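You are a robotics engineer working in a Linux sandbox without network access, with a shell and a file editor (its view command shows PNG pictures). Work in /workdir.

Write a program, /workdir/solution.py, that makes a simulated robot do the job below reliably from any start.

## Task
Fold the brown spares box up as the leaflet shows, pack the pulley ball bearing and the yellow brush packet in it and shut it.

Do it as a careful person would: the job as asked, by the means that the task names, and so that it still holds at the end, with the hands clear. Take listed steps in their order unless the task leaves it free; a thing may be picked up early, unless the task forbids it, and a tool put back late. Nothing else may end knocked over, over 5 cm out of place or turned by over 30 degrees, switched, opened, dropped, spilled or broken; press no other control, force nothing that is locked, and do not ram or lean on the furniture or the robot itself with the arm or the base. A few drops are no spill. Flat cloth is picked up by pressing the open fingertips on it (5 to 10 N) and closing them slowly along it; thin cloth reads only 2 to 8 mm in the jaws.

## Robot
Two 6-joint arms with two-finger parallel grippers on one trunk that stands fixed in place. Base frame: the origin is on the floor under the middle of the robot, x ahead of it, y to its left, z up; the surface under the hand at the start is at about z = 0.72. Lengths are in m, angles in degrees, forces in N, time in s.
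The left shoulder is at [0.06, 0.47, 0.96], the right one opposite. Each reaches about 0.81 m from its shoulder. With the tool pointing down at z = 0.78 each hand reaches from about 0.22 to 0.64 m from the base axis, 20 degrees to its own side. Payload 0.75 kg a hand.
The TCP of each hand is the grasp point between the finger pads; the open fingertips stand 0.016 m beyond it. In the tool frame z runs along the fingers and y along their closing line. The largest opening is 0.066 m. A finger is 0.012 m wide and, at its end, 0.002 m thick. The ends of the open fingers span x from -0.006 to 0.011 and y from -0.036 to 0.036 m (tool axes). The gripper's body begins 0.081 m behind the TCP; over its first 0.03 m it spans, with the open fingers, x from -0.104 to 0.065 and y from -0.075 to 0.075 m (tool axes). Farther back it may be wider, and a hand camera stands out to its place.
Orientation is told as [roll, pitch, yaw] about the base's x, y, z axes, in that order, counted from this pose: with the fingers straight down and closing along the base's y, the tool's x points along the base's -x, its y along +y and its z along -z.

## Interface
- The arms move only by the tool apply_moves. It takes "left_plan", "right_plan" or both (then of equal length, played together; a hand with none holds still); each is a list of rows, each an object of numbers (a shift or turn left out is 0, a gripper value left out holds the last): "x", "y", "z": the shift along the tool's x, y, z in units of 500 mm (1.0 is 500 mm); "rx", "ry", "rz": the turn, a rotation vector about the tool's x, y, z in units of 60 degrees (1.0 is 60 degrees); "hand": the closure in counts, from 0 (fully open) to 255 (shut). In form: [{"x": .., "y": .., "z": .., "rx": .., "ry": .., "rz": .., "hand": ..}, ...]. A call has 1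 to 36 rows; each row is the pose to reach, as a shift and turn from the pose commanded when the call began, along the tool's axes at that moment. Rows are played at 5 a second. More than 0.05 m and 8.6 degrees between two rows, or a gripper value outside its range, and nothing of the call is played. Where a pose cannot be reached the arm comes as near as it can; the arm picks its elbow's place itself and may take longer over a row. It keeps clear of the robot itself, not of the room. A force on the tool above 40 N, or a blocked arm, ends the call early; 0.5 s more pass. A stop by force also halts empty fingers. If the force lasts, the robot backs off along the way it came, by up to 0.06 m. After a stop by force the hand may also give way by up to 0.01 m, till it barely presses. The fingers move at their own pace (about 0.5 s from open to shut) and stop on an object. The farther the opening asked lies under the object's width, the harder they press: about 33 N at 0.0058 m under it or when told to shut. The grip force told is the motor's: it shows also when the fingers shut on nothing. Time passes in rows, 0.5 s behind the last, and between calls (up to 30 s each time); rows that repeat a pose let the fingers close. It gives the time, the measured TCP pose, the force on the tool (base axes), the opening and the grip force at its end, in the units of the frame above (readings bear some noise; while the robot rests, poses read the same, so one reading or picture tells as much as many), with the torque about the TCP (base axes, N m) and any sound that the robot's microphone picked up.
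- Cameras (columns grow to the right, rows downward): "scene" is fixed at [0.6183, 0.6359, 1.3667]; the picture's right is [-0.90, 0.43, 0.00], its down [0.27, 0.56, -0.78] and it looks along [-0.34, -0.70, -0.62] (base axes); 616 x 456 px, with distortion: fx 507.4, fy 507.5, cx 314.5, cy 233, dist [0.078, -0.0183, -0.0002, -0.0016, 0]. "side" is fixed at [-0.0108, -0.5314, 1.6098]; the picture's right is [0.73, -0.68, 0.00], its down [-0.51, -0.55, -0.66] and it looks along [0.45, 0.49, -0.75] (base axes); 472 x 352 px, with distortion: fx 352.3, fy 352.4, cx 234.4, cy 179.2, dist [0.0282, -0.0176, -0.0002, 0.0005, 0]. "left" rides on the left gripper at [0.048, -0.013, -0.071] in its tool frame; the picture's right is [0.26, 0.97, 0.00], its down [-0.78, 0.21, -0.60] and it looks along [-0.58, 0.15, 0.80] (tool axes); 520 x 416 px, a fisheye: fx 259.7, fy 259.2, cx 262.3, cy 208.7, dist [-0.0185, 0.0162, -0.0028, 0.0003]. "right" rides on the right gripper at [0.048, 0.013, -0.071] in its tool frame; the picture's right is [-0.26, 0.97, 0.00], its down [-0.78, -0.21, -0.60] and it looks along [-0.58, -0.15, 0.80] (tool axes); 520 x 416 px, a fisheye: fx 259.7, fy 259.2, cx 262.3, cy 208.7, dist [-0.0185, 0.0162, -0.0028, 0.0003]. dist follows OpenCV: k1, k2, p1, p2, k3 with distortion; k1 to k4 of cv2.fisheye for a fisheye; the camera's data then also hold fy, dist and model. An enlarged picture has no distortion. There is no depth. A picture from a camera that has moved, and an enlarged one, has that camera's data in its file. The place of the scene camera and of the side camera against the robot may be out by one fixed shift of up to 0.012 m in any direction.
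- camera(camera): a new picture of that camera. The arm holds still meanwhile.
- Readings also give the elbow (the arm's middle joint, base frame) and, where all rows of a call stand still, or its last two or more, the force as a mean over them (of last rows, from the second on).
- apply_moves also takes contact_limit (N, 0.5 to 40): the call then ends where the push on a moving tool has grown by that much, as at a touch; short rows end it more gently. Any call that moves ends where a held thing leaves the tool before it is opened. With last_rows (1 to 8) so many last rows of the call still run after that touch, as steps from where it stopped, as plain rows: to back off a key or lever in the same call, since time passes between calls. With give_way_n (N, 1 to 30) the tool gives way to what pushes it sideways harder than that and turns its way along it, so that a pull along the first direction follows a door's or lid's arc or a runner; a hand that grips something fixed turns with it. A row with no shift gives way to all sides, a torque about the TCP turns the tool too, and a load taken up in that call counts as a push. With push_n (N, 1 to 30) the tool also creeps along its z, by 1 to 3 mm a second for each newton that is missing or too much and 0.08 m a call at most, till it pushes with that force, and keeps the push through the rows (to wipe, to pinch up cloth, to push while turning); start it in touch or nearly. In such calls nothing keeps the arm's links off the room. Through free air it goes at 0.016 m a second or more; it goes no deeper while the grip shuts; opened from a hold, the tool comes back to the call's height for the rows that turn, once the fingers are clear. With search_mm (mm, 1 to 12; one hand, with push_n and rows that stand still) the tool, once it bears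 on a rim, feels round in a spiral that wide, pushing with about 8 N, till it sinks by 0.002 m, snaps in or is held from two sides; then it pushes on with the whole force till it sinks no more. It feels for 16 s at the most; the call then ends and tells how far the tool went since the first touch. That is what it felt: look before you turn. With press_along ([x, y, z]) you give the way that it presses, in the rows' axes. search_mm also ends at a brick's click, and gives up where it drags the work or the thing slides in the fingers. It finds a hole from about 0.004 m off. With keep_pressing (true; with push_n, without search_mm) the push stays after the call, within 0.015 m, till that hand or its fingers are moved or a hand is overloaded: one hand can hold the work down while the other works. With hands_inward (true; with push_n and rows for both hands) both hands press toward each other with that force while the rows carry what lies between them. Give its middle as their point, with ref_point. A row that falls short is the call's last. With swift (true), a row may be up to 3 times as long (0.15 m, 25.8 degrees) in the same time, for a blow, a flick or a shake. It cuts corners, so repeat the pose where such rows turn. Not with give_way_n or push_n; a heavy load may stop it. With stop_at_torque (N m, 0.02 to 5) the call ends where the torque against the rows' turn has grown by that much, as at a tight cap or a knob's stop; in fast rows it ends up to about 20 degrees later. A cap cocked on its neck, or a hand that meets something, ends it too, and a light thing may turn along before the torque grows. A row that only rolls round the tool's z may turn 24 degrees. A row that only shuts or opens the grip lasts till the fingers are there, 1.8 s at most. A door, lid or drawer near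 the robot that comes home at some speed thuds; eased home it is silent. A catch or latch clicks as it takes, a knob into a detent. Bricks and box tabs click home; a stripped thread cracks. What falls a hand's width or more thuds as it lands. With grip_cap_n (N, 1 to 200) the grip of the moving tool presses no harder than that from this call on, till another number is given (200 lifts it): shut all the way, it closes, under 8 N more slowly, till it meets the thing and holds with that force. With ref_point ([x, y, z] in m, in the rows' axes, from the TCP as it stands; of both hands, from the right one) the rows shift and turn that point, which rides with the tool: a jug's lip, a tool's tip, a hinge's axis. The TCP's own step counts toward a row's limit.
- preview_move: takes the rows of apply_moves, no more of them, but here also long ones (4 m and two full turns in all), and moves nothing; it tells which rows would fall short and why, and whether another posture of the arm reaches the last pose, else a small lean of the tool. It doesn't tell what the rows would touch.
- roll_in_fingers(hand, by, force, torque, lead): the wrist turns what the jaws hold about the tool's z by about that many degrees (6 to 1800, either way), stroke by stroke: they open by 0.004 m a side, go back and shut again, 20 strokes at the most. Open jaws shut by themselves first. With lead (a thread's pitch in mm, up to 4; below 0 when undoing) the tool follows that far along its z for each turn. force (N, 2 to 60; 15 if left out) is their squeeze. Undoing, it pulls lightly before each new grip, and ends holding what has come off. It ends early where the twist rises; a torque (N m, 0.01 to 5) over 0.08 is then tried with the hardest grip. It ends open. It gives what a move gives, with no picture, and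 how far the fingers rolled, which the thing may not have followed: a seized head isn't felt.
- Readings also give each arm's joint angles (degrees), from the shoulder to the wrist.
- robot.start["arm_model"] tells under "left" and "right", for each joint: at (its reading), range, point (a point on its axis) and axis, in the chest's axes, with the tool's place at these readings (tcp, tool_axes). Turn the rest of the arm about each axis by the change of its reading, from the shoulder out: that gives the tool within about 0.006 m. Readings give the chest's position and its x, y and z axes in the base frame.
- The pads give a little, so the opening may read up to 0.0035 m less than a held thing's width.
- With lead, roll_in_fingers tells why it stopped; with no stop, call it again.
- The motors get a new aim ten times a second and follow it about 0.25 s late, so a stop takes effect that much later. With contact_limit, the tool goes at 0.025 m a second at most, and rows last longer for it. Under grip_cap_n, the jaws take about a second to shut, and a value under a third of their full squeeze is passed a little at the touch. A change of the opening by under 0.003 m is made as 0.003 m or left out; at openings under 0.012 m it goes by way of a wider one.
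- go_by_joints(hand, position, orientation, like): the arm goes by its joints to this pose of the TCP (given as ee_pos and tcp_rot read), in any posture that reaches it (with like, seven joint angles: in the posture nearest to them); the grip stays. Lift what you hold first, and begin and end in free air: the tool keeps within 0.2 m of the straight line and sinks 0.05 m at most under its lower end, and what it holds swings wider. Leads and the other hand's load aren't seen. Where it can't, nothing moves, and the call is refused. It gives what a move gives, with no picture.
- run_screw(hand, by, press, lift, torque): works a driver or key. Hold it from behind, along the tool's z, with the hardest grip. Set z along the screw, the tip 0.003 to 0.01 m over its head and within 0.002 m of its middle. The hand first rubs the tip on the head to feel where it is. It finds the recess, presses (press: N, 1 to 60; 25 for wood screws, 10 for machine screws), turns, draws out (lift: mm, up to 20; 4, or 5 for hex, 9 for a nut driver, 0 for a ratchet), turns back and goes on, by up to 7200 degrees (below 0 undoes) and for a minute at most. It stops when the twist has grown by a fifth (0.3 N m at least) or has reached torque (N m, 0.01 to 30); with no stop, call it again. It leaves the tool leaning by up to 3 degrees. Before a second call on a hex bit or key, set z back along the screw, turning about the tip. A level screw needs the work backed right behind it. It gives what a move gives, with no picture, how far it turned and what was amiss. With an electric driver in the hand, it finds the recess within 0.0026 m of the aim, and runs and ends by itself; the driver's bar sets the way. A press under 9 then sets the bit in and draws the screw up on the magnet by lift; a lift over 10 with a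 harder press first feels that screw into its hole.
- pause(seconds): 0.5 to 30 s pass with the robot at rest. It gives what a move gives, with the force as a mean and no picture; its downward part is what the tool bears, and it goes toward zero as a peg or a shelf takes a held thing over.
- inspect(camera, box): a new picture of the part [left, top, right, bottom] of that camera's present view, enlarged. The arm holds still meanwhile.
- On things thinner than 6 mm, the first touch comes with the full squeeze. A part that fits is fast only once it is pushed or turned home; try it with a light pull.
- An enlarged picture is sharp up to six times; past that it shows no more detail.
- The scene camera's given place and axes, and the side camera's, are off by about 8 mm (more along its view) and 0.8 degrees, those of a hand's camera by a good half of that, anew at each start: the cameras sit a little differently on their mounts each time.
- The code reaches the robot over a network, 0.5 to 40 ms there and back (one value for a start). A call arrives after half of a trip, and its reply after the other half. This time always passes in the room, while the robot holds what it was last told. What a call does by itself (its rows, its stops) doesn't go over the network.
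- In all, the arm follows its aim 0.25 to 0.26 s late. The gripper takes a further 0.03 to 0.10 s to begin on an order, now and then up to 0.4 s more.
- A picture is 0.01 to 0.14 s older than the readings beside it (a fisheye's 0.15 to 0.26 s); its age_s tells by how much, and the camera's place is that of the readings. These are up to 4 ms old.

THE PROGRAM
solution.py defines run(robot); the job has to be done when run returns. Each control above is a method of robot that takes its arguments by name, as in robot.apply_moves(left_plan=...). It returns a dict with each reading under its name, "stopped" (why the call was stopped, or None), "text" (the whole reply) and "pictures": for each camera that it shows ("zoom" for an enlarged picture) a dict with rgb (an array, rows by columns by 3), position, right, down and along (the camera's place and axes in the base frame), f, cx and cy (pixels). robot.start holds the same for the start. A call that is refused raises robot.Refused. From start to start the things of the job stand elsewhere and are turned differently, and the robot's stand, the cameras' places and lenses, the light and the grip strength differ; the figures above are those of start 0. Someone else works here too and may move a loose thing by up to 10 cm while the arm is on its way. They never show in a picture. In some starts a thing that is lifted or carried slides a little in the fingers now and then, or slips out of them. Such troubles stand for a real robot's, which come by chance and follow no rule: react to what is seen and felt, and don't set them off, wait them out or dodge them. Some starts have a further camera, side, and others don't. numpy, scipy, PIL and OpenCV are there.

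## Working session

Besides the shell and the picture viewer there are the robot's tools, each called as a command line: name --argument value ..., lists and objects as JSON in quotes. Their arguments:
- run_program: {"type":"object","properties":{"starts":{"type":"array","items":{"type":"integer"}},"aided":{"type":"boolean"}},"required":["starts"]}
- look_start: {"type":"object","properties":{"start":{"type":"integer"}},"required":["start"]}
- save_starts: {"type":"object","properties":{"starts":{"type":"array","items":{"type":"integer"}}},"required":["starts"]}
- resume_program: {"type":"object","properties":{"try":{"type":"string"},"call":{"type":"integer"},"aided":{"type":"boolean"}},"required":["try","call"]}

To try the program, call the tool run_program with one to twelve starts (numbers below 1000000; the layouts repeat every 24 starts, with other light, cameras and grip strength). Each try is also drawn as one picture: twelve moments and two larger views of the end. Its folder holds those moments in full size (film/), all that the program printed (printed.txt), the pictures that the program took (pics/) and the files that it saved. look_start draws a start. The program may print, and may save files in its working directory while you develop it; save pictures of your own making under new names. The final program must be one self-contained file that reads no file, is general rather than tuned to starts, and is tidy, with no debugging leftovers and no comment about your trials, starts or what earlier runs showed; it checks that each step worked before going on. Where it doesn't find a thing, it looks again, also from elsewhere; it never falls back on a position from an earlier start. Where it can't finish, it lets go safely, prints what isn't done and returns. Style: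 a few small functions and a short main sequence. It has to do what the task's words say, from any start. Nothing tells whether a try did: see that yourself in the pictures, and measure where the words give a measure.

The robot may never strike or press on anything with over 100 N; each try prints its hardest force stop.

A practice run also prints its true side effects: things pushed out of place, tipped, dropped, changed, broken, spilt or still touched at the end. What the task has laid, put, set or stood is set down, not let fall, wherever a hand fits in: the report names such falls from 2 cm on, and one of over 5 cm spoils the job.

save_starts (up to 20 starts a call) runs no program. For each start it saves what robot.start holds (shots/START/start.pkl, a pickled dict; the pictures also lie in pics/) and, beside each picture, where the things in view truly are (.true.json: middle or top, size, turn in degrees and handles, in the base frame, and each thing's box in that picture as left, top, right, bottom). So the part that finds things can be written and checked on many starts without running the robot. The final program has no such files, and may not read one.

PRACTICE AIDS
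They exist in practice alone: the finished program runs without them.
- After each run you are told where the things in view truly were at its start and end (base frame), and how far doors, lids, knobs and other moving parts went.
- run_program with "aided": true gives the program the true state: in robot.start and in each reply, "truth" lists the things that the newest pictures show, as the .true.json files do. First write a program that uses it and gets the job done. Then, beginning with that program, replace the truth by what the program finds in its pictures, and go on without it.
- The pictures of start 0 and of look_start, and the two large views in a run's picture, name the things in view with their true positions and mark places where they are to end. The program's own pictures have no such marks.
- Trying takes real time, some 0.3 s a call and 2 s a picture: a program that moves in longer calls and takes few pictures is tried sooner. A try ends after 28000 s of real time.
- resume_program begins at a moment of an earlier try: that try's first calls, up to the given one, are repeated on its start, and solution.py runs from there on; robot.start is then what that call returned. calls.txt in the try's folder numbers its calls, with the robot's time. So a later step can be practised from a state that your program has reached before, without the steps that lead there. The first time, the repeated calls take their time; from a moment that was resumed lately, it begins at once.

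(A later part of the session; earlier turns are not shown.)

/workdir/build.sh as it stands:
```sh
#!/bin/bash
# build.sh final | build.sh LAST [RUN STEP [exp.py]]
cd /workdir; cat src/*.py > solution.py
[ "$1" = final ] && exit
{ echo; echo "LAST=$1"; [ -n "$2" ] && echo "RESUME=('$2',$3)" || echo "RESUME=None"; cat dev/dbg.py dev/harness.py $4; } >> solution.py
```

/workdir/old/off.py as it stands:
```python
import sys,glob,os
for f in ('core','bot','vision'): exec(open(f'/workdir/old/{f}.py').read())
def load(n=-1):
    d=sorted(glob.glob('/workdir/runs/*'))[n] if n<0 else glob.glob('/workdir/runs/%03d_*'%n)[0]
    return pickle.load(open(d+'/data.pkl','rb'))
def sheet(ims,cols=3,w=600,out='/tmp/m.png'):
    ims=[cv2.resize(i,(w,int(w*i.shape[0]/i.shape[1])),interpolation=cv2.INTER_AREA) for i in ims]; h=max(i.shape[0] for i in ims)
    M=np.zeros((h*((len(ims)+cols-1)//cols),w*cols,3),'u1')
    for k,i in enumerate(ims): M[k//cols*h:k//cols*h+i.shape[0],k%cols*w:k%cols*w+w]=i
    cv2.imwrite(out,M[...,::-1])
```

```bash
cd /workdir; cat src/f_card.py src/e_job.py
```

```text
# ---------------------------------------------------------------- handling the card

# crease: (u, v, outward heading); width: from there to the free edge; hold: (u, v, lean) of the other hand;
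# bend: how far it is bent so that it springs back to rest; dwell: seconds for the crease to set
Fold = namedtuple("Fold", "worker spin lean crease width hold bend dwell rest")
FOLDS = {"left side": Fold("left", 0, 40, (0, 81.5, 90), 39.1, (0, 0, 40), 142, 8, 87),
         "right side": Fold("right", 180, 40, (0, -81.5, -90), 39.1, (0, 0, 40), 142, 8, 87),
         "front": Fold("right", 180, 40, (-61.5, 0, 180), 82.5, (10, 0, 40), 105, 3, 39),
         "flap": Fold("left", 0, 25, (213.5, 5, 0), 31, (124, -25, 28), 100, 0, 49),
         "left wing": Fold("left", 0, 25, (168, 77, 90), 31.6, (160, -20, 32), 154, 8, 97),
         "right wing": Fold("right", 0, 25, (168, -77, -90), 31.6, (160, 40, 30), 154, 8, 97)}
WALL = 39.1
LID = 112.9
EAR_BEND = 150


def pressing_pose(box, point, towards, lean):
    """Shut fingertips on flat card at a point of the box, the hand leaning towards a heading."""
    height = 2.5 + 7 * np.sin(np.radians(lean))
    return fingertip_at(apply(box, [*point, height]), leaning(towards, lean, 90))


def press(hands, poses, force):
    hands.play({arm: arm.line(up(T, 8)) + arm.line(T, step=3) + arm.line(T, -force * Z, least=3)
                for arm, T in poses.items()})


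def let_go(hands, *arms):
    hands.play({arm: arm.line(T := arm.goal, least=2) + arm.line(up(T, 6), step=3) + arm.line(up(T, 50))
                for arm in arms})


def pinch(hands, arm, grasp):
    """Go down over upright card and shut the fingers on it."""
    hands.move(arm, grasp, step=10)
    hands.grip(arm, 0)
    check_pinch(arm)


def check_pinch(arm):
    if not 0.6 < arm.opening < 6:
        raise Trouble(f"the {arm.name} hand has no hold of the card")


class Stroke:
    """One fingertip moving in the upright plane across a crease: x outwards from the crease, z up."""

    def __init__(self, hands, arm, frame, spin, lean, opening, outer=True):
        self.hands, self.arm, self.frame, self.lean, self.opening = hands, arm, frame, lean, opening
        self.R, self.finger = leaning(0, lean, spin), 1 if (spin == 0) == outer else -1

    def at(self, x, z):
        return self.frame @ fingertip_at(np.array([x, 0, z]), self.R, self.finger, self.opening)

    def tip(self):
        return apply(inv(self.frame) @ self.arm.pose, FINGERTIP + self.finger * self.opening / 2 * Y)[::2]

    def line(self, x, z, fx=0, fz=0, **pace):
        return self.arm.line(self.at(x, z), self.frame[:3, :3] @ [fx, 0, fz], **pace)

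    def go(self, *steps, **pace):
        """Each step is (x, z) or (x, z, force along x, force along z); a pressing other hand braces against it."""
        holder = self.hands.other(self.arm)
        commands = {self.arm: [], holder: []}
        for step in steps:
            commands[self.arm] += (rows := self.line(*step, **pace))
            brace = holder.force[2] * Z - self.arm.force * (0.5, 0.5, 0) * (holder.force[2] < 0)
            commands[holder] += holder.line(holder.goal, brace, least=len(rows))
        self.hands.play(commands)

    def rub_up(self, width, radius, end):
        """Press on the cut edge of card that lies on the table and take it up along an arc to the angle end.

        Its crease then keeps enough of a bend for a finger to get under it."""
        self.go((width + 5, 10))
        self.go((width + 4, 0), (width + 4, 0, 0, -4), step=3, least=2)
        table = self.tip()[1]
        self.go((width, table, -8, -3), least=5)
        pivot, lift = self.tip() - (radius, 0), 0
        for angle in np.arange(6, end + 10, 6.2):
            aim = np.add(arc(radius, angle), (pivot[0], table))
            push = min(8 / np.cos(np.radians(angle)), 10 if angle < 45 else 8.5)
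            self.go((*aim, *np.add(arc(-push, angle), arc(lift, angle + 90))), least=3)
            x, z = self.tip() - pivot
            if np.hypot(x, z) < radius - 5 or np.degrees(np.arctan2(z, x)) > end:
                break
            lift += np.clip((0.7 if angle < 45 else 0.15) * np.dot(aim - self.tip(), arc(1, angle + 90)), -2, 2)
        here = self.tip()
        self.go(here + (0, 1), here + arc(10, angle) + (0, 2), (width + 12, here[1] + 8), least=2)

    def push_over(self, width, radius, end, dwell):
        """From behind a panel's raised edge, bend it to the angle end and keep it there while the crease sets."""
        def behind(angle):
            reach = np.interp(angle, (10, 45), (width, radius))
            x, z = np.subtract(arc(reach, angle), arc(9, max(90 - self.lean, angle))) + arc(HALF, angle - 90)
            return x, max(z + HALF, 6 if angle < 90 else 0)

        angles = np.linspace(800 / width, end, int(end * width / 250))
        self.go((width + 3, 6), step=5)
        self.go(*[(*behind(a), *np.add(arc(min(4, 180 / radius), a + 90), arc(-3 * (a < 55), a))) for a in angles])
        self.hands.wait(dwell)
        self.go(*[behind(a) for a in angles[::-2] if a > 30], (width + 10, 25), (width + 20, 70))


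def edge_height(job, name):
    """How high the free edge of a panel stands; the front wall ends in the inner wall."""
    return blank_shape(np.eye(4), job.angles)[list(PANELS).index(name.replace("front", "inner")), :, 2].max()


def fold_panel(job, name):
    """Hold the blank down with one hand; with the other, lift a flat panel's edge or bend a lifted panel over."""
    hands, fold, angle = job.hands, FOLDS[name], job.angles.get(name, 0)
    worker = getattr(hands, fold.worker)
    holder = hands.other(worker)
    frame = job.box @ pose([*fold.crease[:2], 0], rot(Z, fold.crease[2]))
    flat = edge_height(job, name) < 8 + fold.width / 15
    stroke = Stroke(hands, worker, frame, fold.spin, *((15, 40) if flat else (fold.lean, 50)))
    held = pressing_pose(job.box, fold.hold[:2], heading(frame) + 180, fold.hold[2])
    job.arrive({holder: up(held, 55), worker: stroke.at(fold.width + 20, 60)}, (0, stroke.opening))
    press(hands, {holder: held}, 20)
    if flat:
        stroke.rub_up(fold.width, *((fold.width - WALL, 54) if name == "front" else (fold.width, 38)))
    else:
        bend = min(168, fold.bend + (fold.rest - angle) / 0.6) if angle > fold.rest - 20 else fold.bend
        stroke.go((fold.width + 12, 22))
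        stroke.push_over(fold.width, min(fold.width, 66), bend, fold.dwell)
    let_go(hands, holder)
    job.angles[name] = 15 if flat else fold.rest


def fold_ear(job, ear):
    """Pinch an ear of a raised side and turn it about its crease."""
    def on_panel(name, angles):
        return job.box @ panel_frames(angles)[list(PANELS).index(name)]

    hands, (side, (u, _), *_) = job.hands, PANELS[ear]
    worker, holder = (hands.left, hands.right) if u > 0 else (hands.right, hands.left)
    turns, options = np.linspace(job.angles[ear], EAR_BEND, 26), []
    for spin in (0, 180):
        point = np.array([u + 34 * np.sign(u), PANELS[side][1][1], 26])
        grasp = inv(on_panel(side, {side: 90})) @ job.box @ fingertip_at(point, leaning(90, 0, spin))
        options.append((worker, [on_panel(ear, {side: 86, ear: a}) @ grasp for a in turns]))
    path = job.easiest(options)[1]
    held = pressing_pose(job.box, (-85 * np.sign(u), 0), 90 * holder.side, 35)
    job.arrive({holder: up(held, 55), worker: up(path[0], 45)}, (0, 36))
    press(hands, {holder: held}, 12)
    pinch(hands, worker, path[0])
    hands.move(worker, path, turn=7.5)
    check_pinch(worker)
    hands.wait(10)
    hands.move(worker, [T for T, a in zip(path, turns) if a > 85][::-1], turn=7.5)
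    hands.grip(worker, 24)
    let_go(hands, worker, holder)
    job.angles[ear] = 89


def roll_wall(job, _):
    """Roll the inner wall over the ears, squeeze it home and rock it till its tabs click in.

    One finger leads the inner wall round while the other backs the front wall."""
    hands, worker, holder = job.hands, job.hands.right, job.hands.left
    frame, clicks = job.box @ pose([-61.5, 0, 0], rot(Z, 180)), job.hands.clicks

    def leading(lean, opening):
        return Stroke(hands, worker, frame, 180, lean, opening, outer=False)

    held = pressing_pose(job.box, (45, 0), heading(job.box), 40)
    job.arrive({holder: up(held, 55), worker: leading(15, 60).at(78, 90)}, (0, 60))
    press(hands, {holder: held}, 15)
    for lean, worker.jaws, *step in (
            (15, 60, 78, 36), (28, 60, 50, 48, -1, 0), (42, 60, 18, 68, -2, 0), (48, 60, -8, 75, -2, 0),
            (48, 55, -22, 66, -2, -2), (36, 47, -30, 55, -1, -3), (24, 43, -31, 43, 0, -4), (10, 36, -28, 33, 0, -4),
            (0, 30, -23, 25, 0, -4), (0, 23, -18, 22, 0, -2)):
        leading(lean, worker.jaws).go(step, step=6, turn=4, least=4)
    squeeze = leading(0, 9)
    for _ in range(3):
        worker.jaws = 15
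        squeeze.go((-8, 23), least=5)
        hands.grip(worker, 0, cap=10)
        squeeze.go((-7.5, 20, 0, -18), (-7.5, 12, 0, -18), (-7.5, 12), least=4)
        hands.grip(worker, 0)
        squeezing, foot = worker.goal, apply(frame, [-4, 0, 12])
        for rock in (8, -6):
            if hands.clicks < clicks + 2:
                hands.move(worker, [about(foot, frame[:3, 1], rock) @ squeezing, squeezing], turn=2)
        if hands.clicks >= clicks + 2:
            break
    job.locked = hands.clicks > clicks or job.locked and worker.opening < 11.5
    hands.grip(worker, 30)
    let_go(hands, worker, holder)
    job.angles.update(front=89, rim=80, inner=99)


def slide_blank(job, goal):
    """Slide the flat blank under the fingertips of both hands."""
    hands, turn = job.hands, np.clip(gap(job.box, goal)[5], -85, 85)
    goal = on_table(*goal[:2, 3], heading(job.box) + turn)
    across = np.array(arc(103, 90 - heading(job.box) - turn / 2))
    paths = {arm: [pressing_pose(B, (20, 0) + arm.side * across, 90 * arm.side, 25) for B in between(job.box, goal, 30)]
             for arm in hands.arms}
    job.arrive({arm: up(path[0], 40) for arm, path in paths.items()}, (0, 0))
    press(hands, {arm: path[0] for arm, path in paths.items()}, 8)
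    hands.play({arm: [row for a, b in zip(path, path[1:]) for row in arm.line(b, 5 * unit(gap(a, b)[:3]) - 8 * Z)]
                for arm, path in paths.items()})
    let_go(hands, *hands.arms)
    job.box = goal


def shift_box(job, goal):
    """Slide the box by one of its raised sides."""
    hands, options = job.hands, []
    for side, v in (("left side", 82), ("right side", -82)):
        for lean in (0, 18, -18) if job.angles.get(side, 0) > 70 else ():
            for spin in (90, -90):
                grasp = fingertip_at(np.array([1.7 * lean, v, 22]), leaning(0, lean, spin))
                options += [(arm, [B @ grasp for B in between(job.box, goal, 5)]) for arm in hands.arms]
    arm, path = job.easiest(options)
    job.arrive({arm: up(path[0], 45)}, [36])
    pinch(hands, arm, path[0])
    hands.move(arm, path, step=10, turn=4)
    hands.grip(arm, 30)
    let_go(hands, arm)
    job.box = goal


def bring_box(job, place):
    for _ in range(3):
        if apart(job.box, place) < 18 and abs(gap(job.box, place)[5]) < 7:
            return
        has_side = max(job.angles.get(side, 0) for side in ("left side", "right side")) > 70
        (shift_box if has_side else slide_blank)(job, place)
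        job.look()


# ---------------------------------------------------------------- what is known of the job

Thing = namedtuple("Thing", "name sight width grips slot")     # grips: turns of the hand that can hold it
BEARING = Thing("bearing", sight_bearing, 52, range(0, 360, 45), (8, 32))
PACKET = Thing("packet", sight_packet, 38, (0, 180), (8, -32))
CLEARLY = 0.55
CALIBRATION_VIEWS = np.array([[47, 23, 111, 59, 20, -99], [58, 57, 45, -28, 64, -103], [44, 54, 49, 49, 87, 9],
                              [40, 20, 106, 22, 76, 30], [43, 23, 114, 69, 32, 91], [62, 55, 45, -26, 78, 124],
                              [67, 31, 97, -67, 45, 16]], float)
LOOKOUTS = [(300, 260), (300, -260), (430, 300), (430, -300), (320, 60), (320, -60)]


class Job:
    """The hands, the table, and what was last seen of the box and of the things to pack."""

    def __init__(self, robot):
        self.hands = Hands(robot)
        self.top = self.room = self.box = None
        self.angles, self.things, self.locked = {}, {}, False

    def arrive(self, goals, jaws=()):
        """Swing the hands over the box and down to their goals; a hand with no goal goes to rest."""
        hands, height = self.hands, max(135, self.height() + 55)
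        ends = {arm: arm.posture(goals[arm]) if arm in goals else PARK for arm in hands.arms}
        if any(q is None for q in ends.values()):
            raise Trouble("a hand cannot reach its place")
        for arm in hands.arms:
            if arm.unsure:
                hands.jump(arm, arm.raised(arm.goal_q, height))
        hands.play({arm: arm.swing(arm.raised(arm.goal_q, height)) for arm in hands.arms})
        for arm, opening in zip(goals, jaws):
            arm.jaws = opening
        inward = {arm: arm.side * (arm.goal - arm.forward(q))[1, 3] for arm, q in ends.items()}
        waits = {arm: 6 * [arm.sent] * bool(inward[hands.other(arm)] < min(inward[arm], -30)) for arm in ends}
        hands.play({arm: waits[arm] + arm.swing(arm.raised(q, height)) + arm.swing(q) for arm, q in ends.items()})

    def height(self):
        return blank_shape(np.eye(4), self.angles)[..., 2].max()

    def easiest(self, options):
        """Of options (arm, poses, ...), the one that its arm runs through with most to spare."""
        margins = [arm.ease(poses, self.room) for arm, poses, *_ in options]
        if max(margins) < 0:
            raise Trouble("no hand can get there")
        return options[int(np.argmax(margins))]

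    def view(self, spots, height=190):
        """Pictures from above spots of the table, given per arm."""
        height = max(height, self.height() + 60)
        self.arrive({arm: pose([x, y, TABLE + height], DOWN) for arm, (x, y) in spots.items()}, (WIDE, WIDE))
        return [sorted_out(self.hands.picture(arm)) for arm in spots]

    def survey(self):
        """Look at the flat blank from many sides: this calibrates the arms and maps the table."""
        hands, raw = self.hands, []
        for arm in hands.arms:
            hands.jump(arm, PARK)
            arm.jaws = WIDE
        for arm in hands.arms:
            for q in CALIBRATION_VIEWS:
                hands.play({arm: arm.swing(q)})
                raw.append(hands.picture(arm))
            hands.play({arm: arm.swing(PARK)})
        box = calibrate_on_blank(hands.arms, raw)
        for arm in hands.arms:
            arm.reset(arm.sent)
        pictures = [sorted_out(p) for p in raw]
        self.box, self.top = box, table_top(pictures)
        standing = sum(1 * p["white"] - p["table"] for p in pictures) > 0
        self.room = distance_to(binary_opening(standing & self.top, iterations=6))
        for thing in (BEARING, PACKET):
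            self.spot(thing, pictures) or self.find(thing)

    def look(self, changed=()):
        """See where the box is and how its creases stand; the changed ones may have any angle."""
        angles = {**dict.fromkeys(changed, 0), **self.angles}
        x, y = np.clip(blank_shape(self.box, angles).mean((0, 1))[:2], (300, -60), (385, 75))
        for back, spread, height in ((10, 115, 190), (40, 170, 250)):
            pictures = self.view({arm: (x - back, y + arm.side * spread) for arm in self.hands.arms}, height)
            if seen := see_box(pictures, self.top, self.box, angles, changed):
                self.box, self.angles = seen
                return
        raise Trouble("the box is not to be seen")

    def spot(self, thing, pictures):
        """Note where a thing lies, if one of the pictures shows it clearly."""
        clarity, T = max((thing.sight(p, self.top) for p in pictures), key=lambda sight: sight[0])
        if clarity > CLEARLY:
            before = heading(self.things.get(thing, T))
            self.things[thing] = on_table(*T[:2, 3], before + (heading(T) - before + 90) % 180 - 90)
        return clarity > CLEARLY

    def find(self, thing):
        """Look for a thing where it should be, then all over the table."""
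        expected = [self.things[thing][:2, 3] - (15, 0)] if thing in self.things else []
        for x, y in expected + LOOKOUTS:
            arm = self.hands.left if y > 0 else self.hands.right
            if self.spot(thing, self.view({arm: (np.clip(x, 270, 430), y)})):
                return
        raise Trouble(f"the {thing.name} is not to be seen")


def calibrate_on_blank(arms, raw):
    """Calibrate the arms from pictures of the flat blank, and give its pose; each round brings in more pictures."""
    for _ in range(3):
        pictures = [sorted_out(p) for p in raw]
        views, shots = views_of("card", pictures, table_top(pictures)), []
        box = search(lambda T: blank_shape(T, {}), views, 300, range(0, 360, 30))
        for picture, view in zip(pictures, views):
            seeming = match_box([view], box, {})[0]
            [edges] = fit_edges([picture], seeming, {}, camera_doubt=(12, 4), reaches=(16, 10, 6, 3))[2]
            if len(edges[0]) > 40 and purity(blank_shape(seeming, {}), [view]) > 0.85:
                shots.append((picture, edges))
        while shots:
            box, misfits = calibrate(arms, shots, box)
            if max(misfits) < 1.5:
                break
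            del shots[np.argmax(misfits)]
    if any(sum(p["arm"] is arm for p, _ in shots) < 4 for arm in arms):
        raise Trouble("the flat blank is not to be seen")
    return box
```

```bash
cd /workdir; cat dev/harness.py dev/dbg.py dev/rt.py; cat src/h_things.py
```

```text
class Spy:
    """wraps the robot: keeps truth, pictures and a call count"""
    def __init__(s,robot):
        s.r=robot; s.start=robot.start; s.Refused=robot.Refused; s.truth={}; s.pics=[]; s.n=0; s.log=[]; s.job=None; s.marks={}; s.note(robot.start,'start',{})
    def note(s,r,name,kw):
        for t in r.get('truth',[]): s.truth[t['name'].replace('brown spares box ','')]=t
        s.last=r if 'left_ee_pos' in r else s.last
        e=dict({k:v for k,v in r.items() if k not in('pictures','truth','text','arm_model')},call=name,n=s.n)
        if s.job: e['goal']={a.name:(a.goal,np.array(a.force),a.offset) for a in s.job.hands.arms}
        if s.truth: e['truth']=(xyh(truth_box(s.truth)[0]),truth_box(s.truth)[1],s.truth['brown spares box']['tilt'])
        s.log.append(e)
        for k in('heard','stopped'):
            if r.get(k): print('  * call',s.n,k,r[k][11:75] if k=='stopped' else r[k])
        for k in r:
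            if 'short' in k: print('  * call',s.n,k,r[k])
    def __getattr__(s,name):
        def call(**kw):
            r=getattr(s.r,name)(**kw); s.n+=1; s.note(r,name,kw); return r
        return call
    def mark(s,name):
        j=s.job; st={k:v for k,v in j.__dict__.items() if k not in('hands','things','top','room')}
        s.marks[name]=pickle.dumps(dict(arms=[a.__dict__ for a in j.hands.arms],truth=s.truth,n=s.n,job=st,things={t.name:T for t,T in j.things.items()}))
def _wrap(cls,name,after):
    f=getattr(cls,name)
    def g(self,*a,**k):
        r=f(self,*a,**k); after(self,r,*a,**k); return r
    setattr(cls,name,g)
_ROBOT=None; _LAST={}
def _picture(h,p,arm): _ROBOT.pics.append(dict(p,rgb=cv2.imencode('.png',p['rgb'])[1],arm=arm.name,n=_ROBOT.n,truth=dict(_ROBOT.truth)))
def _look(j,r,changed=()):
    tr=_ROBOT.truth; ta=truth_box(tr)[1] if tr else {}
    show=[n for n in j.angles if n in changed or abs(j.angles[n]-ta.get(n,j.angles[n]))>4]
    print('  #%d look'%_ROBOT.n,xyh(j.box),('off %s'%(xyh(j.box)-xyh(truth_box(tr)[0])).round(1) if tr else ''),'pur %.2f'%_LAST['purity'],' '.join('%s=%.0f'%(short(n),j.angles[n])+('(%.0f)'%ta[n] if n in ta else '') for n in show))
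def _spot(j,ok,thing,pics):
    t=_ROBOT.truth.get(THINGNAME[thing.name]); T=j.things.get(thing)
    print('  #%d spot'%_ROBOT.n,thing.name,'%.2f'%max(thing.sight(p,j.top)[0] for p in pics),xyh(T) if ok else 'NO',('off %s %.0f'%((T[:2,3]-np.array(t['centre'][:2])*1000).round(1),(heading(T)-t['yaw']+90)%180-90 if thing is PACKET else 0) if ok and t else ''))
def _survey(j,r):
    print('  #%d survey'%_ROBOT.n,xyh(j.box),('off %s'%(xyh(j.box)-xyh(truth_box(_ROBOT.truth)[0])).round(1) if _ROBOT.truth else ''),'misfit',np.round(_LAST['misfit'],1))
_wrap(Hands,'picture',_picture); _wrap(Job,'look',_look); _wrap(Job,'spot',_spot); _wrap(Job,'survey',_survey)
_purity,_calibrate,_accomplish,_run,_init=purity,calibrate,accomplish,run,Job.__init__
import builtins
def print(*a,**k): builtins.print(*[str(x)[:60] if a[0] in('Trouble:','While backing off:') else x for x in a],**k)
def purity(*a): _LAST['purity']=_purity(*a); return _LAST['purity']
def calibrate(*a): r=_calibrate(*a); _LAST['misfit']=r[1]; return r
def _jinit(j,robot): _init(j,robot); robot.job=j
Job.__init__=_jinit
def accomplish(job,step):
    k=[s.what for s in STEPS].index(step.what)
    if k>LAST: return False
    _ROBOT.mark(k); print('STEP',k,step.what,'call',_ROBOT.n,'t=%.0f'%_ROBOT.last['clock']); sys.stdout.flush()
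    return _accomplish(job,step)
def resumed(spy,run,k):
    import glob
    d=pickle.load(open(glob.glob('/workdir/runs/%s*'%run)[0]+'/data.pkl','rb')); m=pickle.loads(d['marks'][k])
    h=Hands.__new__(Hands); h.robot=spy; h.arms=[]; h.clicks=0
    for a in m['arms']: arm=Arm.__new__(Arm); arm.__dict__.update(a); h.arms.append(arm)
    h.left,h.right=h.arms; j=spy.job=Job.__new__(Job); j.__dict__.update(m['job']); j.hands=h; j.top,j.room=d['maps']
    j.things={t:m['things'][t.name] for t in(BEARING,PACKET)}; spy.n=m['n']; spy.truth={**m['truth'],**spy.truth} if spy.truth else {}
    return j
import sys
def run(robot):
    global _ROBOT
    with open('log.txt','w') as f, contextlib.redirect_stdout(f):
        spy=_ROBOT=Spy(robot); t0=time.time()
        try:
            if RESUME:
                j=resumed(spy,*RESUME)
                if 'experiment' in globals(): experiment(j)
                else:
                    for st in STEPS[RESUME[1]:]:
                        if not accomplish(j,st): print('Not done',st.what); break
                    j.arrive({})
            else: _run(spy)
        except Exception: traceback.print_exc(file=f)
        print('calls',spy.n,'sim',round(spy.last['clock']),'real',round(time.time()-t0),'cpu',round(time.process_time()),time.strftime('%H:%M:%S'))
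        if spy.truth: print('END',' '.join('%s=%.0f'%(short(n),a) for n,a in truth_box(spy.truth)[1].items()))
        if spy.job: spy.mark('end'); pickle.dump(dict(log=spy.log,pics=spy.pics,marks=spy.marks,maps=(spy.job.top,spy.job.room)),open('data.pkl','wb'))
import pickle, json, time, contextlib, traceback
np.set_printoptions(suppress=True,linewidth=200)
TRUTHNAME={'front':'front wall','rim':'wall top','inner':'inner wall','back':'back wall','lid':'lid','flap':'lid flap'}
for w in('left ','right '): TRUTHNAME.update({w+'side':w+'side',w+'front ear':w+'front ear',w+'back ear':w+'back ear',w+'wing':w+'lid wing'})
THINGNAME={'bearing':'pulley ball bearing','packet':'yellow brush packet'}
def short(n): return ''.join(w[0] for w in n.split()).upper() if ' ' in n else n
def truth_box(tr):
    b=tr['brown spares box']; return on_table(b['centre'][0]*1000,b['centre'][1]*1000,b['yaw']+90),{n:tr[t]['now'] for n,t in TRUTHNAME.items() if t in tr}
def xyh(B): return np.r_[B[:2,3],rotvec(B[:3,:3])[2]].round(1)
exec(open('/workdir/dev/off.py').read())
import io,re
d=load(sys.argv[4] if len(sys.argv)>4 else -1); f=io.StringIO()
with contextlib.redirect_stdout(f): globals()[sys.argv[1]+'trace'](d,int(sys.argv[2]),int(sys.argv[3]))
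print(re.sub(r' +',' ',f.getvalue()).replace('[ ','['))
# ---------------------------------------------------------------- the things to pack

GRIP_HEIGHT = 5      # of the fingertips above a held thing's foot
OVER_WALLS = 49


def carry_path(job, thing, goal):
    """Poses of a thing on its way to a goal: close above the table, and higher only where it must be."""
    tall = [apply(T, PACKET_FACES[:1]) for other, T in job.things.items() if other != thing]
    room = distance_to(sum(filled(polygons) for polygons in tall + [blank_shape(job.box, {})] * job.locked))
    begin = job.things[thing]
    path = [up(T, TABLE - T[2, 3] + (OVER_WALLS if read_map(room, T[:3, 3]) < 65 else 9))
            for T in between(begin, goal, 2 + int(apart(begin, goal) / 15))]
    return [up(begin, 5), *path, up(goal, 8)]


def carry(job, thing, goal):
    """Pick a thing up and set it down at a goal, turned whichever way suits the arm."""
    hands, seen = job.hands, job.things[thing]
    options = []
    for lean in (0, 20, -20):
        for grip in thing.grips:
            hold = fingertip_at(GRIP_HEIGHT * Z, leaning(grip, lean, 90))
            for turn in (0, 50, -50) if thing is PACKET else (0,):
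                end = pose(goal, rot(Z, heading(seen) + turn))
                poses = [T @ hold for T in (up(seen, 70), *between(seen, end, 3))]
                options += [(arm, poses, hold, end) for arm in hands.arms if arm.side * seen[1, 3] > -120]
    arm, poses, hold, end = job.easiest(options)
    job.arrive({arm: poses[0]}, [WIDE])
    if not job.spot(thing, [sorted_out(hands.picture(arm))]) or apart(seen, job.things[thing]) > 25:
        raise Trouble(f"the {thing.name} is no longer where it was")
    hands.move(arm, [up(job.things[thing], 35) @ hold, job.things[thing] @ hold], step=10)
    hands.grip(arm, 0, cap=20)
    for poses, step in ((carry_path(job, thing, end), 15), ([end], 3)):
        if abs(arm.opening - thing.width) > 6:
            raise Trouble(f"the {thing.name} is not in the hand")
        hands.move(arm, [T @ hold for T in poses], step=step, carrying=True)
    hands.grip(arm, min(WIDE, arm.opening + 12))
    let_go(hands, arm)
    job.things[thing] = end


def work_room(job):
    """A map of the distance to all the table that the blank will pass over."""
    places = [job.box] + [step.place for step in STEPS if step.place is not None]
    passed = [blank_shape(B, {}) for a, b in zip(places, places[1:]) if a is not b for B in between(a, b, 8)]
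    return distance_to(filled(np.concatenate(passed)))


def is_aside(job, thing):
    return read_map(work_room(job), job.things[thing][:3, 3]) > 90


def set_aside(job, thing):
    """Put a thing on the nearest free spot that the folding does not need."""
    free = (work_room(job) > 110) & (distance_to(job.top) < -50) & (job.room > 90) & (abs(GRID[..., 0] - 420) < 140)
    for other, T in job.things.items():
        free &= other == thing or np.linalg.norm(GRID - T[:3, 3], axis=2) > 110
    if not free.any():
        raise Trouble("there is no free spot on the table")
    carry(job, thing, GRID[free][np.linalg.norm(GRID[free] - job.things[thing][:3, 3], axis=1).argmin()])


def is_packed(job, thing):
    u, v, _ = (inv(job.box) @ job.things[thing])[:3, 3]
    return -14 < u < 34 and abs(v) < 46


def pack(job, thing):
    carry(job, thing, apply(job.box, [*thing.slot, 2]))
```

```bash
cd /workdir; ./build.sh 99 057_start3 16; cat dev/off.py | head -80
```

```text
import sys,glob,os,pickle,json,time
for f in sorted(glob.glob('/workdir/src/*.py'))+['/workdir/dev/dbg.py']: exec(compile(open(f).read(),f,'exec'))
def rundir(n=-1): return sorted(glob.glob('/workdir/runs/*'))[n] if isinstance(n,int) else glob.glob('/workdir/runs/%s'%n)[0]
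def load(n=-1):
    """data of a run, with its arms (d['arms']) and usable pictures"""
    d=pickle.load(open(rundir(n)+'/data.pkl','rb')); d['marks']={k:pickle.loads(m) for k,m in d['marks'].items()}; d['arms']={}
    for a in d['marks']['end']['arms']: arm=d['arms'][a['name']]=Arm.__new__(Arm); arm.__dict__.update(a)
    for p in d['pics']: p['rgb']=cv2.imdecode(p['rgb'],1); p['arm']=d['arms'][p['arm']]
    return d
def start(s): return pickle.load(open(f'/workdir/shots/{s}/start.pkl','rb'))
def sheet(ims,cols=3,w=600,out='/tmp/m.png'):
    ims=[cv2.resize(i,(w,int(w*i.shape[0]/i.shape[1])),interpolation=cv2.INTER_AREA if i.shape[1]>w else cv2.INTER_CUBIC) for i in ims]; h=max(i.shape[0] for i in ims)
    M=np.zeros((h*((len(ims)+cols-1)//cols),w*cols,3),'u1')
    for k,i in enumerate(ims): M[k//cols*h:k//cols*h+i.shape[0],k%cols*w:k%cols*w+w]=i
    cv2.imwrite(out,M[...,::-1])
def overlay(p,box,ang,k=2):
    im=cv2.resize(p['rgb'],None,fx=k,fy=k,interpolation=cv2.INTER_CUBIC); F=box@panel_frames(ang)
    for u in project(p,p['arm'].eye(p['readings']),placed(F[OWNER],SPOTS)): cv2.circle(im,tuple(((u+.5)*k).astype(int).clip(-9999,9999).tolist()),1,(255,255,255),-1)
    return im
def trace(d,first,last,names='lr',keys=()):
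    """fingertip middle (actual, goal) in the true box frame per call"""
    for e in d['log']:
        if first<=e['n']<=last and 'left_opening' in e:
            B=on_table(*e['truth'][0]) if 'truth' in e else np.eye(4); out=[]
            for a in d['arms'].values():
                if a.name[0] in names: a.read(e); out+=[a.name[0],apply(inv(B)@a.pose,FINGERTIP).round().astype(int),apply(inv(B)@e['goal'][a.name][0],FINGERTIP).round().astype(int),'F',(B[:3,:3].T@e[a.name+'_force']).round().astype(int),'op%.0f'%a.opening]
            print(e['n'],*out,*([e['truth'][0].round().astype(int),'tilt',e['truth'][2],[round(e['truth'][1][k]) for k in keys]] if 'truth' in e else []))
def rubs(d,name,first,last):
    """polar tip of the outer finger about the true crease"""
    f=FOLDS[name]; a=d['arms'][f.worker]; out=[]
    keys=[name] if name!='front' else ['front','rim','inner']
    for e in d['log']:
        if first<=e['n']<=last and 'left_opening' in e and 'truth' in e:
            a.read(e); F=on_table(*e['truth'][0])@pose([*f.crease[:2],0],rot(Z,f.crease[2]))
            t=apply(inv(F)@a.pose,FINGERTIP+(1 if f.spin==0 else -1)*a.opening/2*Y); fo=F[:3,:3].T@e[a.name+'_force']
            out.append('%d:(%.0f,%.1f)F%.0f,%.0f|%s'%(e['n'],t[0],t[2],fo[0],fo[2],'/'.join('%.0f'%e['truth'][1][k] for k in keys)))
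    print(name,' '.join(out))
def lidtrace(d,first,last):
    """fingertips about the true back crease: left upper, left lower, right middle; and the flap's root and edge"""
    L,R=d['arms']['left'],d['arms']['right']
    for e in d['log']:
        if first<=e['n']<=last and 'left_opening' in e:
            L.read(e); R.read(e); F=on_table(*e['truth'][0])@pose([61.5,0,0]); a=e['truth'][1]; b,l,f=a['back'],a['lid'],a['flap']
            t=lambda T,k,o: apply(inv(F)@T,FINGERTIP+k*o/2*Y)[::2].round().astype(int)
            root=on_lid(b,l,LID,0)
            print(e['n'],'Lup',t(L.pose,-1,L.opening),'Llo',t(L.pose,1,L.opening),t(e['goal']['left'][0],1,L.opening),'F',(F[:3,:3].T@e['left_force'])[::2].round().astype(int),'R',t(R.pose,0,0),t(e['goal']['right'][0],0,0),'F',(F[:3,:3].T@e['right_force'])[::2].round().astype(int),'| %.0f %.0f %.0f'%(b,l,f),root.round().astype(int),(root+arc(31,b+l+f)).round().astype(int),e['truth'][0].round().astype(int),'t',e['truth'][2])
def rolltrace(d,first,last):
    R=d['arms']['right']
    for e in d['log']:
        if first<=e['n']<=last and 'left_opening' in e:
            R.read(e); F=on_table(*e['truth'][0])@pose([-61.5,0,0],rot(Z,180)); a=e['truth'][1]; f,r,i=a['front'],a['rim'],a['inner']
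            t=lambda T,k: apply(inv(F)@T,FINGERTIP+k*R.opening/2*Y)[::2].round().astype(int); c=np.add(arc(39.1,f),(0,1.5)); h=c+arc(6.8,f+r)
            print(e['n'],'lead',t(R.pose,1),t(e['goal']['right'][0],1),'trail',t(R.pose,-1),'F',(F[:3,:3].T@e['right_force'])[::2].round().astype(int),'op%.0f'%R.opening,'| %.0f %.0f %.0f ear %.0f'%(f,r,i,a['left front ear']),'hinge',h.round().astype(int),'edge',(h+arc(36.6,f+r+i)).round().astype(int),e['truth'][0].round().astype(int),'t',e['truth'][2],e.get('heard') or '')
```

resume_program --try "057_start3" --call 452 --aided true

```text
start 3: the program ran to its end; ended at 993 s after 42 calls; force stops 1, the hardest at 40 N; side effects: none; picture: runs/060_start3/film.png
truly, at the start (base frame, m): brown spares box middle [0.324, -0.033, 0.721], turned -92.0 degrees; pulley ball bearing middle [0.393, 0.183, 0.731], turned 169.0 degrees; brown spares box inside top [0.325, -0.033, 0.723], turned -92.0 degrees; yellow brush packet middle [0.416, -0.233, 0.731], turned -55.0 degrees; brown spares box right back ear middle [0.401, -0.136, 0.721], turned to 0.0 degrees (shut 90.0, open 0.0); brown spares box right side middle [0.32, -0.134, 0.721], turned to 0.0 degrees (shut 90.0, open 0.0); brown spares box right lid wing middle [0.48, -0.129, 0.721], turned to 0.0 degrees (shut 90.0, open 0.0); brown spares box left side middle [0.327, 0.068, 0.721], turned to 0.0 degrees (shut 90.0, open 0.0); brown spares box right front ear middle [0.238, -0.131, 0.721], turned to -0.0 degrees (shut 90.0, open 0.0); brown spares box left back ear middle [0.407, 0.065, 0.721], turned to 0.0 degrees (shut 90.0, open 0.0); brown spares box back wall middle [0.405, -0.035, 0.721], turned to -0.0 degrees (shut 90.0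, open 0.0); brown spares box left front ear middle [0.244, 0.071, 0.721], turned to -0.0 degrees (shut 90.0, open 0.0); brown spares box lid middle [0.481, -0.038, 0.721], turned to -0.0 degrees (shut 90.0, open 0.0); brown spares box left lid wing middle [0.486, 0.053, 0.721], turned to 0.0 degrees (shut 90.0, open 0.0); brown spares box front wall middle [0.242, -0.03, 0.721], turned to -0.0 degrees (shut 90.0, open 0.0); brown spares box wall top middle [0.219, -0.03, 0.721], turned to -0.0 degrees (shut 90.0, open 0.0)
truly, at the end (base frame, m): brown spares box middle [0.308, 0.002, 0.721], turned -14.0 degrees; pulley ball bearing middle [0.282, 0.018, 0.734], turned -102.0 degrees; brown spares box inside top [0.309, 0.004, 0.723], turned -14.0 degrees; yellow brush packet middle [0.336, 0.001, 0.734], turned 33.0 degrees; leaflet middle [0.635, -0.406, 0.853], turned -93.0 degrees; brown spares box right front ear middle [0.349, -0.069, 0.741], turned to 89.5 degrees (shut 90.0, open 0.0); brown spares box wall top middle [0.294, -0.055, 0.761], turned to 82.6 degrees (shut 90.0, open 0.0); brown spares box back wall middle [0.324, 0.063, 0.741], turned to 87.1 degrees (shut 90.0, open 0.0); brown spares box left back ear middle [0.265, 0.073, 0.741], turned to 89.7 degrees (shut 90.0, open 0.0); brown spares box front wall middle [0.293, -0.058, 0.741], turned to 89.3 degrees (shut 90.0, open 0.0); brown spares box inner wall middle [0.295, -0.051, 0.742], turned to 96.3 degrees (shut 90.0, open 0.0); brown spares box right back ear middle [0.38, 0.044, 0.741], turned to 89.3 degrees (shut 90.0, open 0.0); brown spares box lid flap middle [0.296, -0.046, 0.739], turned to 83.1 degrees (shut 90.0, open 0.0); brown spares box left front ear middle [0.238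, -0.04, 0.741], turned to 89.5 degrees (shut 90.0, open 0.0); brown spares box right side middle [0.387, -0.018, 0.741], turned to 90.5 degrees (shut 90.0, open 0.0); brown spares box lid middle [0.31, 0.009, 0.757], turned to 96.2 degrees (shut 90.0, open 0.0)
truly, parts that move: brown spares box right back ear turns from 90 (shut) to 0 (open) degrees: 0 at the start, -27.9 to 149.6 on the way, 89.3 at the end; brown spares box right side turns from 90 (shut) to 0 (open) degrees: 0 at the start, -0.1 to 146.4 on the way, 90.5 at the end; brown spares box right lid wing turns from 90 (shut) to 0 (open) degrees: 0 at the start, 0 to 165.8 on the way, 97.5 at the end; brown spares box left side turns from 90 (shut) to 0 (open) degrees: 0 at the start, -0.1 to 146.2 on the way, 89.8 at the end; brown spares box right front ear turns from 90 (shut) to 0 (open) degrees: -0 at the start, -27.9 to 151.1 on the way, 89.5 at the end; brown spares box left back ear turns from 90 (shut) to 0 (open) degrees: 0 at the start, -27.9 to 150.3 on the way, 89.7 at the end; brown spares box back wall turns from 90 (shut) to 0 (open) degrees: -0 at the start, -0.2 to 90.7 on the way, 87.1 at the end; brown spares box left front ear turns from 90 (shut) to 0 (open) degrees: -0 at the start, -27.9 to 150.3 on the way, 89.5 at the end
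```

```bash
cd /workdir; cat runs/060_start3/log.txt; python dev/rt.py lid 453 500
```

```text
STEP 16 shut the lid call 452 t=923
  #493 look [306.1   2.   75.5] off [-1.9  0.  -0.5] pur 0.98 back=86(87) lid=92(96) flap=86(83) LBE=84(90) RS=86(90) LS=85(90)
calls 494 sim 993 real 88 cpu 2 20:57:32
END front=89 rim=83 inner=96 back=87 lid=96 flap=83 LS=90 LFE=90 LBE=90 LW=95 RS=90 RFE=90 RBE=89 RW=98
453 Lup [143 127] Llo [193 85] [191 88] F [1 3] R [-91 75] [-91 77] F [0 3] | 38 16 48 [97 117] [91 147] [306 3 76] t 0
454 Lup [143 127] Llo [193 85] [191 88] F [-1 4] R [-89 30] [-91 27] F [-6 9] | 38 16 48 [97 117] [91 147] [306 3 76] t 0
455 Lup [143 127] Llo [193 85] [191 88] F [1 4] R [-87 29] [-91 27] F [-5 9] | 38 16 48 [98 116] [92 146] [306 3 76] t 0
456 Lup [143 127] Llo [193 85] [191 88] F [0 3] R [-87 29] [-91 27] F [-4 18] | 38 16 48 [98 116] [92 146] [306 3 76] t 0
457 Lup [79 58] Llo [129 15] [128 17] F [2 5] R [-87 29] [-91 27] F [-4 17] | 39 16 48 [95 119] [88 149] [306 3 76] t 0
458 Lup [55 73] Llo [105 30] [112 28] F [0 -6] R [-87 30] [-91 27] F [-5 17] | 49 18 48 [71 134] [58 163] [306 3 76] t 0
459 Lup [1 93] Llo [52 50] [58 50] F [3 -6] R [-87 30] [-91 27] F [-5 19] | 78 23 48 [-13 151] [-40 167] [306 3 76] t 0
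460 Lup [-24 87] Llo [27 45] [29 47] F [7 4] R [-87 29] [-91 27] F [-5 17] | 91 29 48 [-56 139] [-86 146] [306 3 76] t 0
461 Lup [-30 85] Llo [20 43] [23 47] F [7 3] R [-87 29] [-91 27] F [-6 17] | 91 35 48 [-66 132] [-97 136] [306 3 76] t 0
462 Lup [-36 81] Llo [15 39] [16 42] F [7 5] R [-87 29] [-91 27] F [-6 19] | 91 42 48 [-77 123] [-108 123] [306 3 76] t 0
463 Lup [-36 81] Llo [15 39] [16 42] F [7 5] R [-88 29] [-92 27] F [-5 11] | 91 43 48 [-78 123] [-109 122] [306 3 77] t 0
464 Lup [-35 81] Llo [16 39] [18 42] F [6 4] R [-85 28] [-89 27] F [-5 5] | 91 42 48 [-77 124] [-108 124] [305 1 76] t 0
465 Lup [-33 82] Llo [18 40] [22 42] F [5 5] R [-123 70] [-123 73] F [7 -8] | 91 39 48 [-73 127] [-104 129] [304 -2 75] t 0
466 Lup [-38 77] Llo [13 35] [16 37] F [5 8] R [-123 70] [-123 73] F [8 -8] | 91 46 48 [-83 118] [-114 115] [304 -2 75] t 0
467 Lup [-42 71] Llo [8 29] [11 31] F [5 7] R [-123 71] [-123 73] F [7 -8] | 91 55 48 [-94 104] [-124 97] [304 -2 75] t 0
468 Lup [-43 71] Llo [7 29] [11 31] F [5 7] R [-160 118] [-161 119] F [7 -6] | 91 55 48 [-94 104] [-124 96] [304 -2 75] t 0
469 Lup [-42 71] Llo [8 28] [12 31] F [4 5] R [-123 117] [-123 119] F [-8 2] | 91 55 47 [-94 104] [-124 96] [304 -3 75] t 0
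470 Lup [-35 70] Llo [13 24] [12 27] F [-1 4] R [-113 98] [-112 100] F [-9 5] | 88 55 69 [-88 109] [-114 93] [305 -5 75] t 0
471 Lup [-36 70] Llo [12 25] [12 27] F [3 4] R [-111 93] [-111 94] F [-8 7] | 86 58 78 [-88 107] [-111 87] [305 -5 75] t 0
472 Lup [-39 70] Llo [9 25] [11 27] F [3 4] R [-109 84] [-109 87] F [-10 7] | 82 65 85 [-90 102] [-108 77] [305 -4 75] t 0
473 Lup [-44 71] Llo [4 26] [10 27] F [6 -2] R [-106 77] [-106 80] F [-11 5] | 82 68 98 [-92 96] [-104 68] [305 -3 75] t 0
474 Lup [-44 71] Llo [5 26] [10 27] F [5 0] R [-105 77] [-106 80] F [-10 6] | 82 68 99 [-92 96] [-103 67] [305 -3 75] t 0
475 Lup [-44 71] Llo [5 26] [10 27] F [1 -3] R [-105 77] [-106 80] F [-5 5] | 82 68 100 [-93 96] [-103 67] [305 -3 75] t 0
476 Lup [-45 70] Llo [4 27] [6 27] F [3 -6] R [-105 73] [-105 75] F [-10 8] | 82 69 104 [-93 95] [-101 65] [307 0 75] t 0
477 Lup [-48 67] Llo [5 27] [6 27] F [3 -5] R [-108 61] [-108 64] F [-1 4] | 83 71 105 [-97 89] [-103 58] [307 0 75] t 0
478 Lup [-49 68] Llo [4 28] [6 27] F [2 -5] R [-109 60] [-108 64] F [-2 3] | 83 72 104 [-97 89] [-103 58] [308 0 75] t 0
479 Lup [-51 64] Llo [4 29] [6 27] F [4 -2] R [-112 51] [-110 54] F [-1 2] | 84 74 99 [-101 82] [-108 52] [308 0 75] t 0
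480 Lup [-54 60] Llo [4 28] [5 27] F [5 6] R [-114 41] [-111 45] F [-1 4] | 85 78 98 [-104 74] [-109 43] [308 1 75] t 0
481 Lup [-55 51] Llo [5 25] [5 27] F [6 7] R [-114 41] [-111 45] F [-1 5] | 86 86 98 [-109 56] [-109 25] [308 1 75] t 0
482 Lup [-56 48] Llo [5 22] [4 27] F [2 5] R [-142 74] [-142 75] F [9 -6] | 86 88 89 [-110 52] [-113 22] [308 2 76] t 0
483 Lup [-57 43] Llo [6 22] [4 27] F [7 5] R [-143 74] [-142 75] F [8 -8] | 87 93 86 [-111 42] [-113 11] [308 2 76] t 0
484 Lup [-57 39] Llo [7 22] [4 27] F [8 9] R [-143 74] [-142 75] F [8 -6] | 87 96 83 [-111 34] [-113 3] [308 2 76] t 0
485 Lup [-57 39] Llo [6 23] [4 27] F [7 8] R [-143 75] [-142 75] F [6 -6] | 87 96 83 [-111 34] [-113 3] [308 2 76] t 0
486 Lup [-58 39] Llo [6 23] [4 27] F [4 1] R [-143 75] [-142 75] F [6 -6] | 87 96 83 [-111 34] [-113 3] [308 2 76] t 0
487 Lup [-50 107] Llo [13 90] [13 90] F [0 -7] R [-143 75] [-142 75] F [5 -5] | 87 96 83 [-111 34] [-113 3] [308 2 76] t 0
488 Lup [-50 129] Llo [14 112] [13 111] F [0 -7] R [-142 122] [-142 122] F [2 -6] | 87 96 83 [-111 34] [-113 3] [308 2 76] t 0
489 Lup [8 176] Llo [72 176] [71 174] F [-7 -2] R [-183 174] [-184 174] F [-10 -2] | 87 96 83 [-111 34] [-113 3] [308 2 76] t 0
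490 Lup [8 176] Llo [72 176] [71 174] F [-7 -2] R [-183 173] [-184 174] F [-9 0] | 87 96 83 [-111 34] [-113 3] [308 2 76] t 0
492 Lup [8 176] Llo [72 176] [71 174] F [-7 -2] R [-183 173] [-184 174] F [-8 0] | 87 96 83 [-111 34] [-113 3] [308 2 76] t 0
494 Lup [239 253] Llo [304 253] [304 251] F [-3 1] R [-377 252] [-378 251] F [6 0] | 87 96 83 [-111 34] [-113 3] [308 2 76] t 0
```

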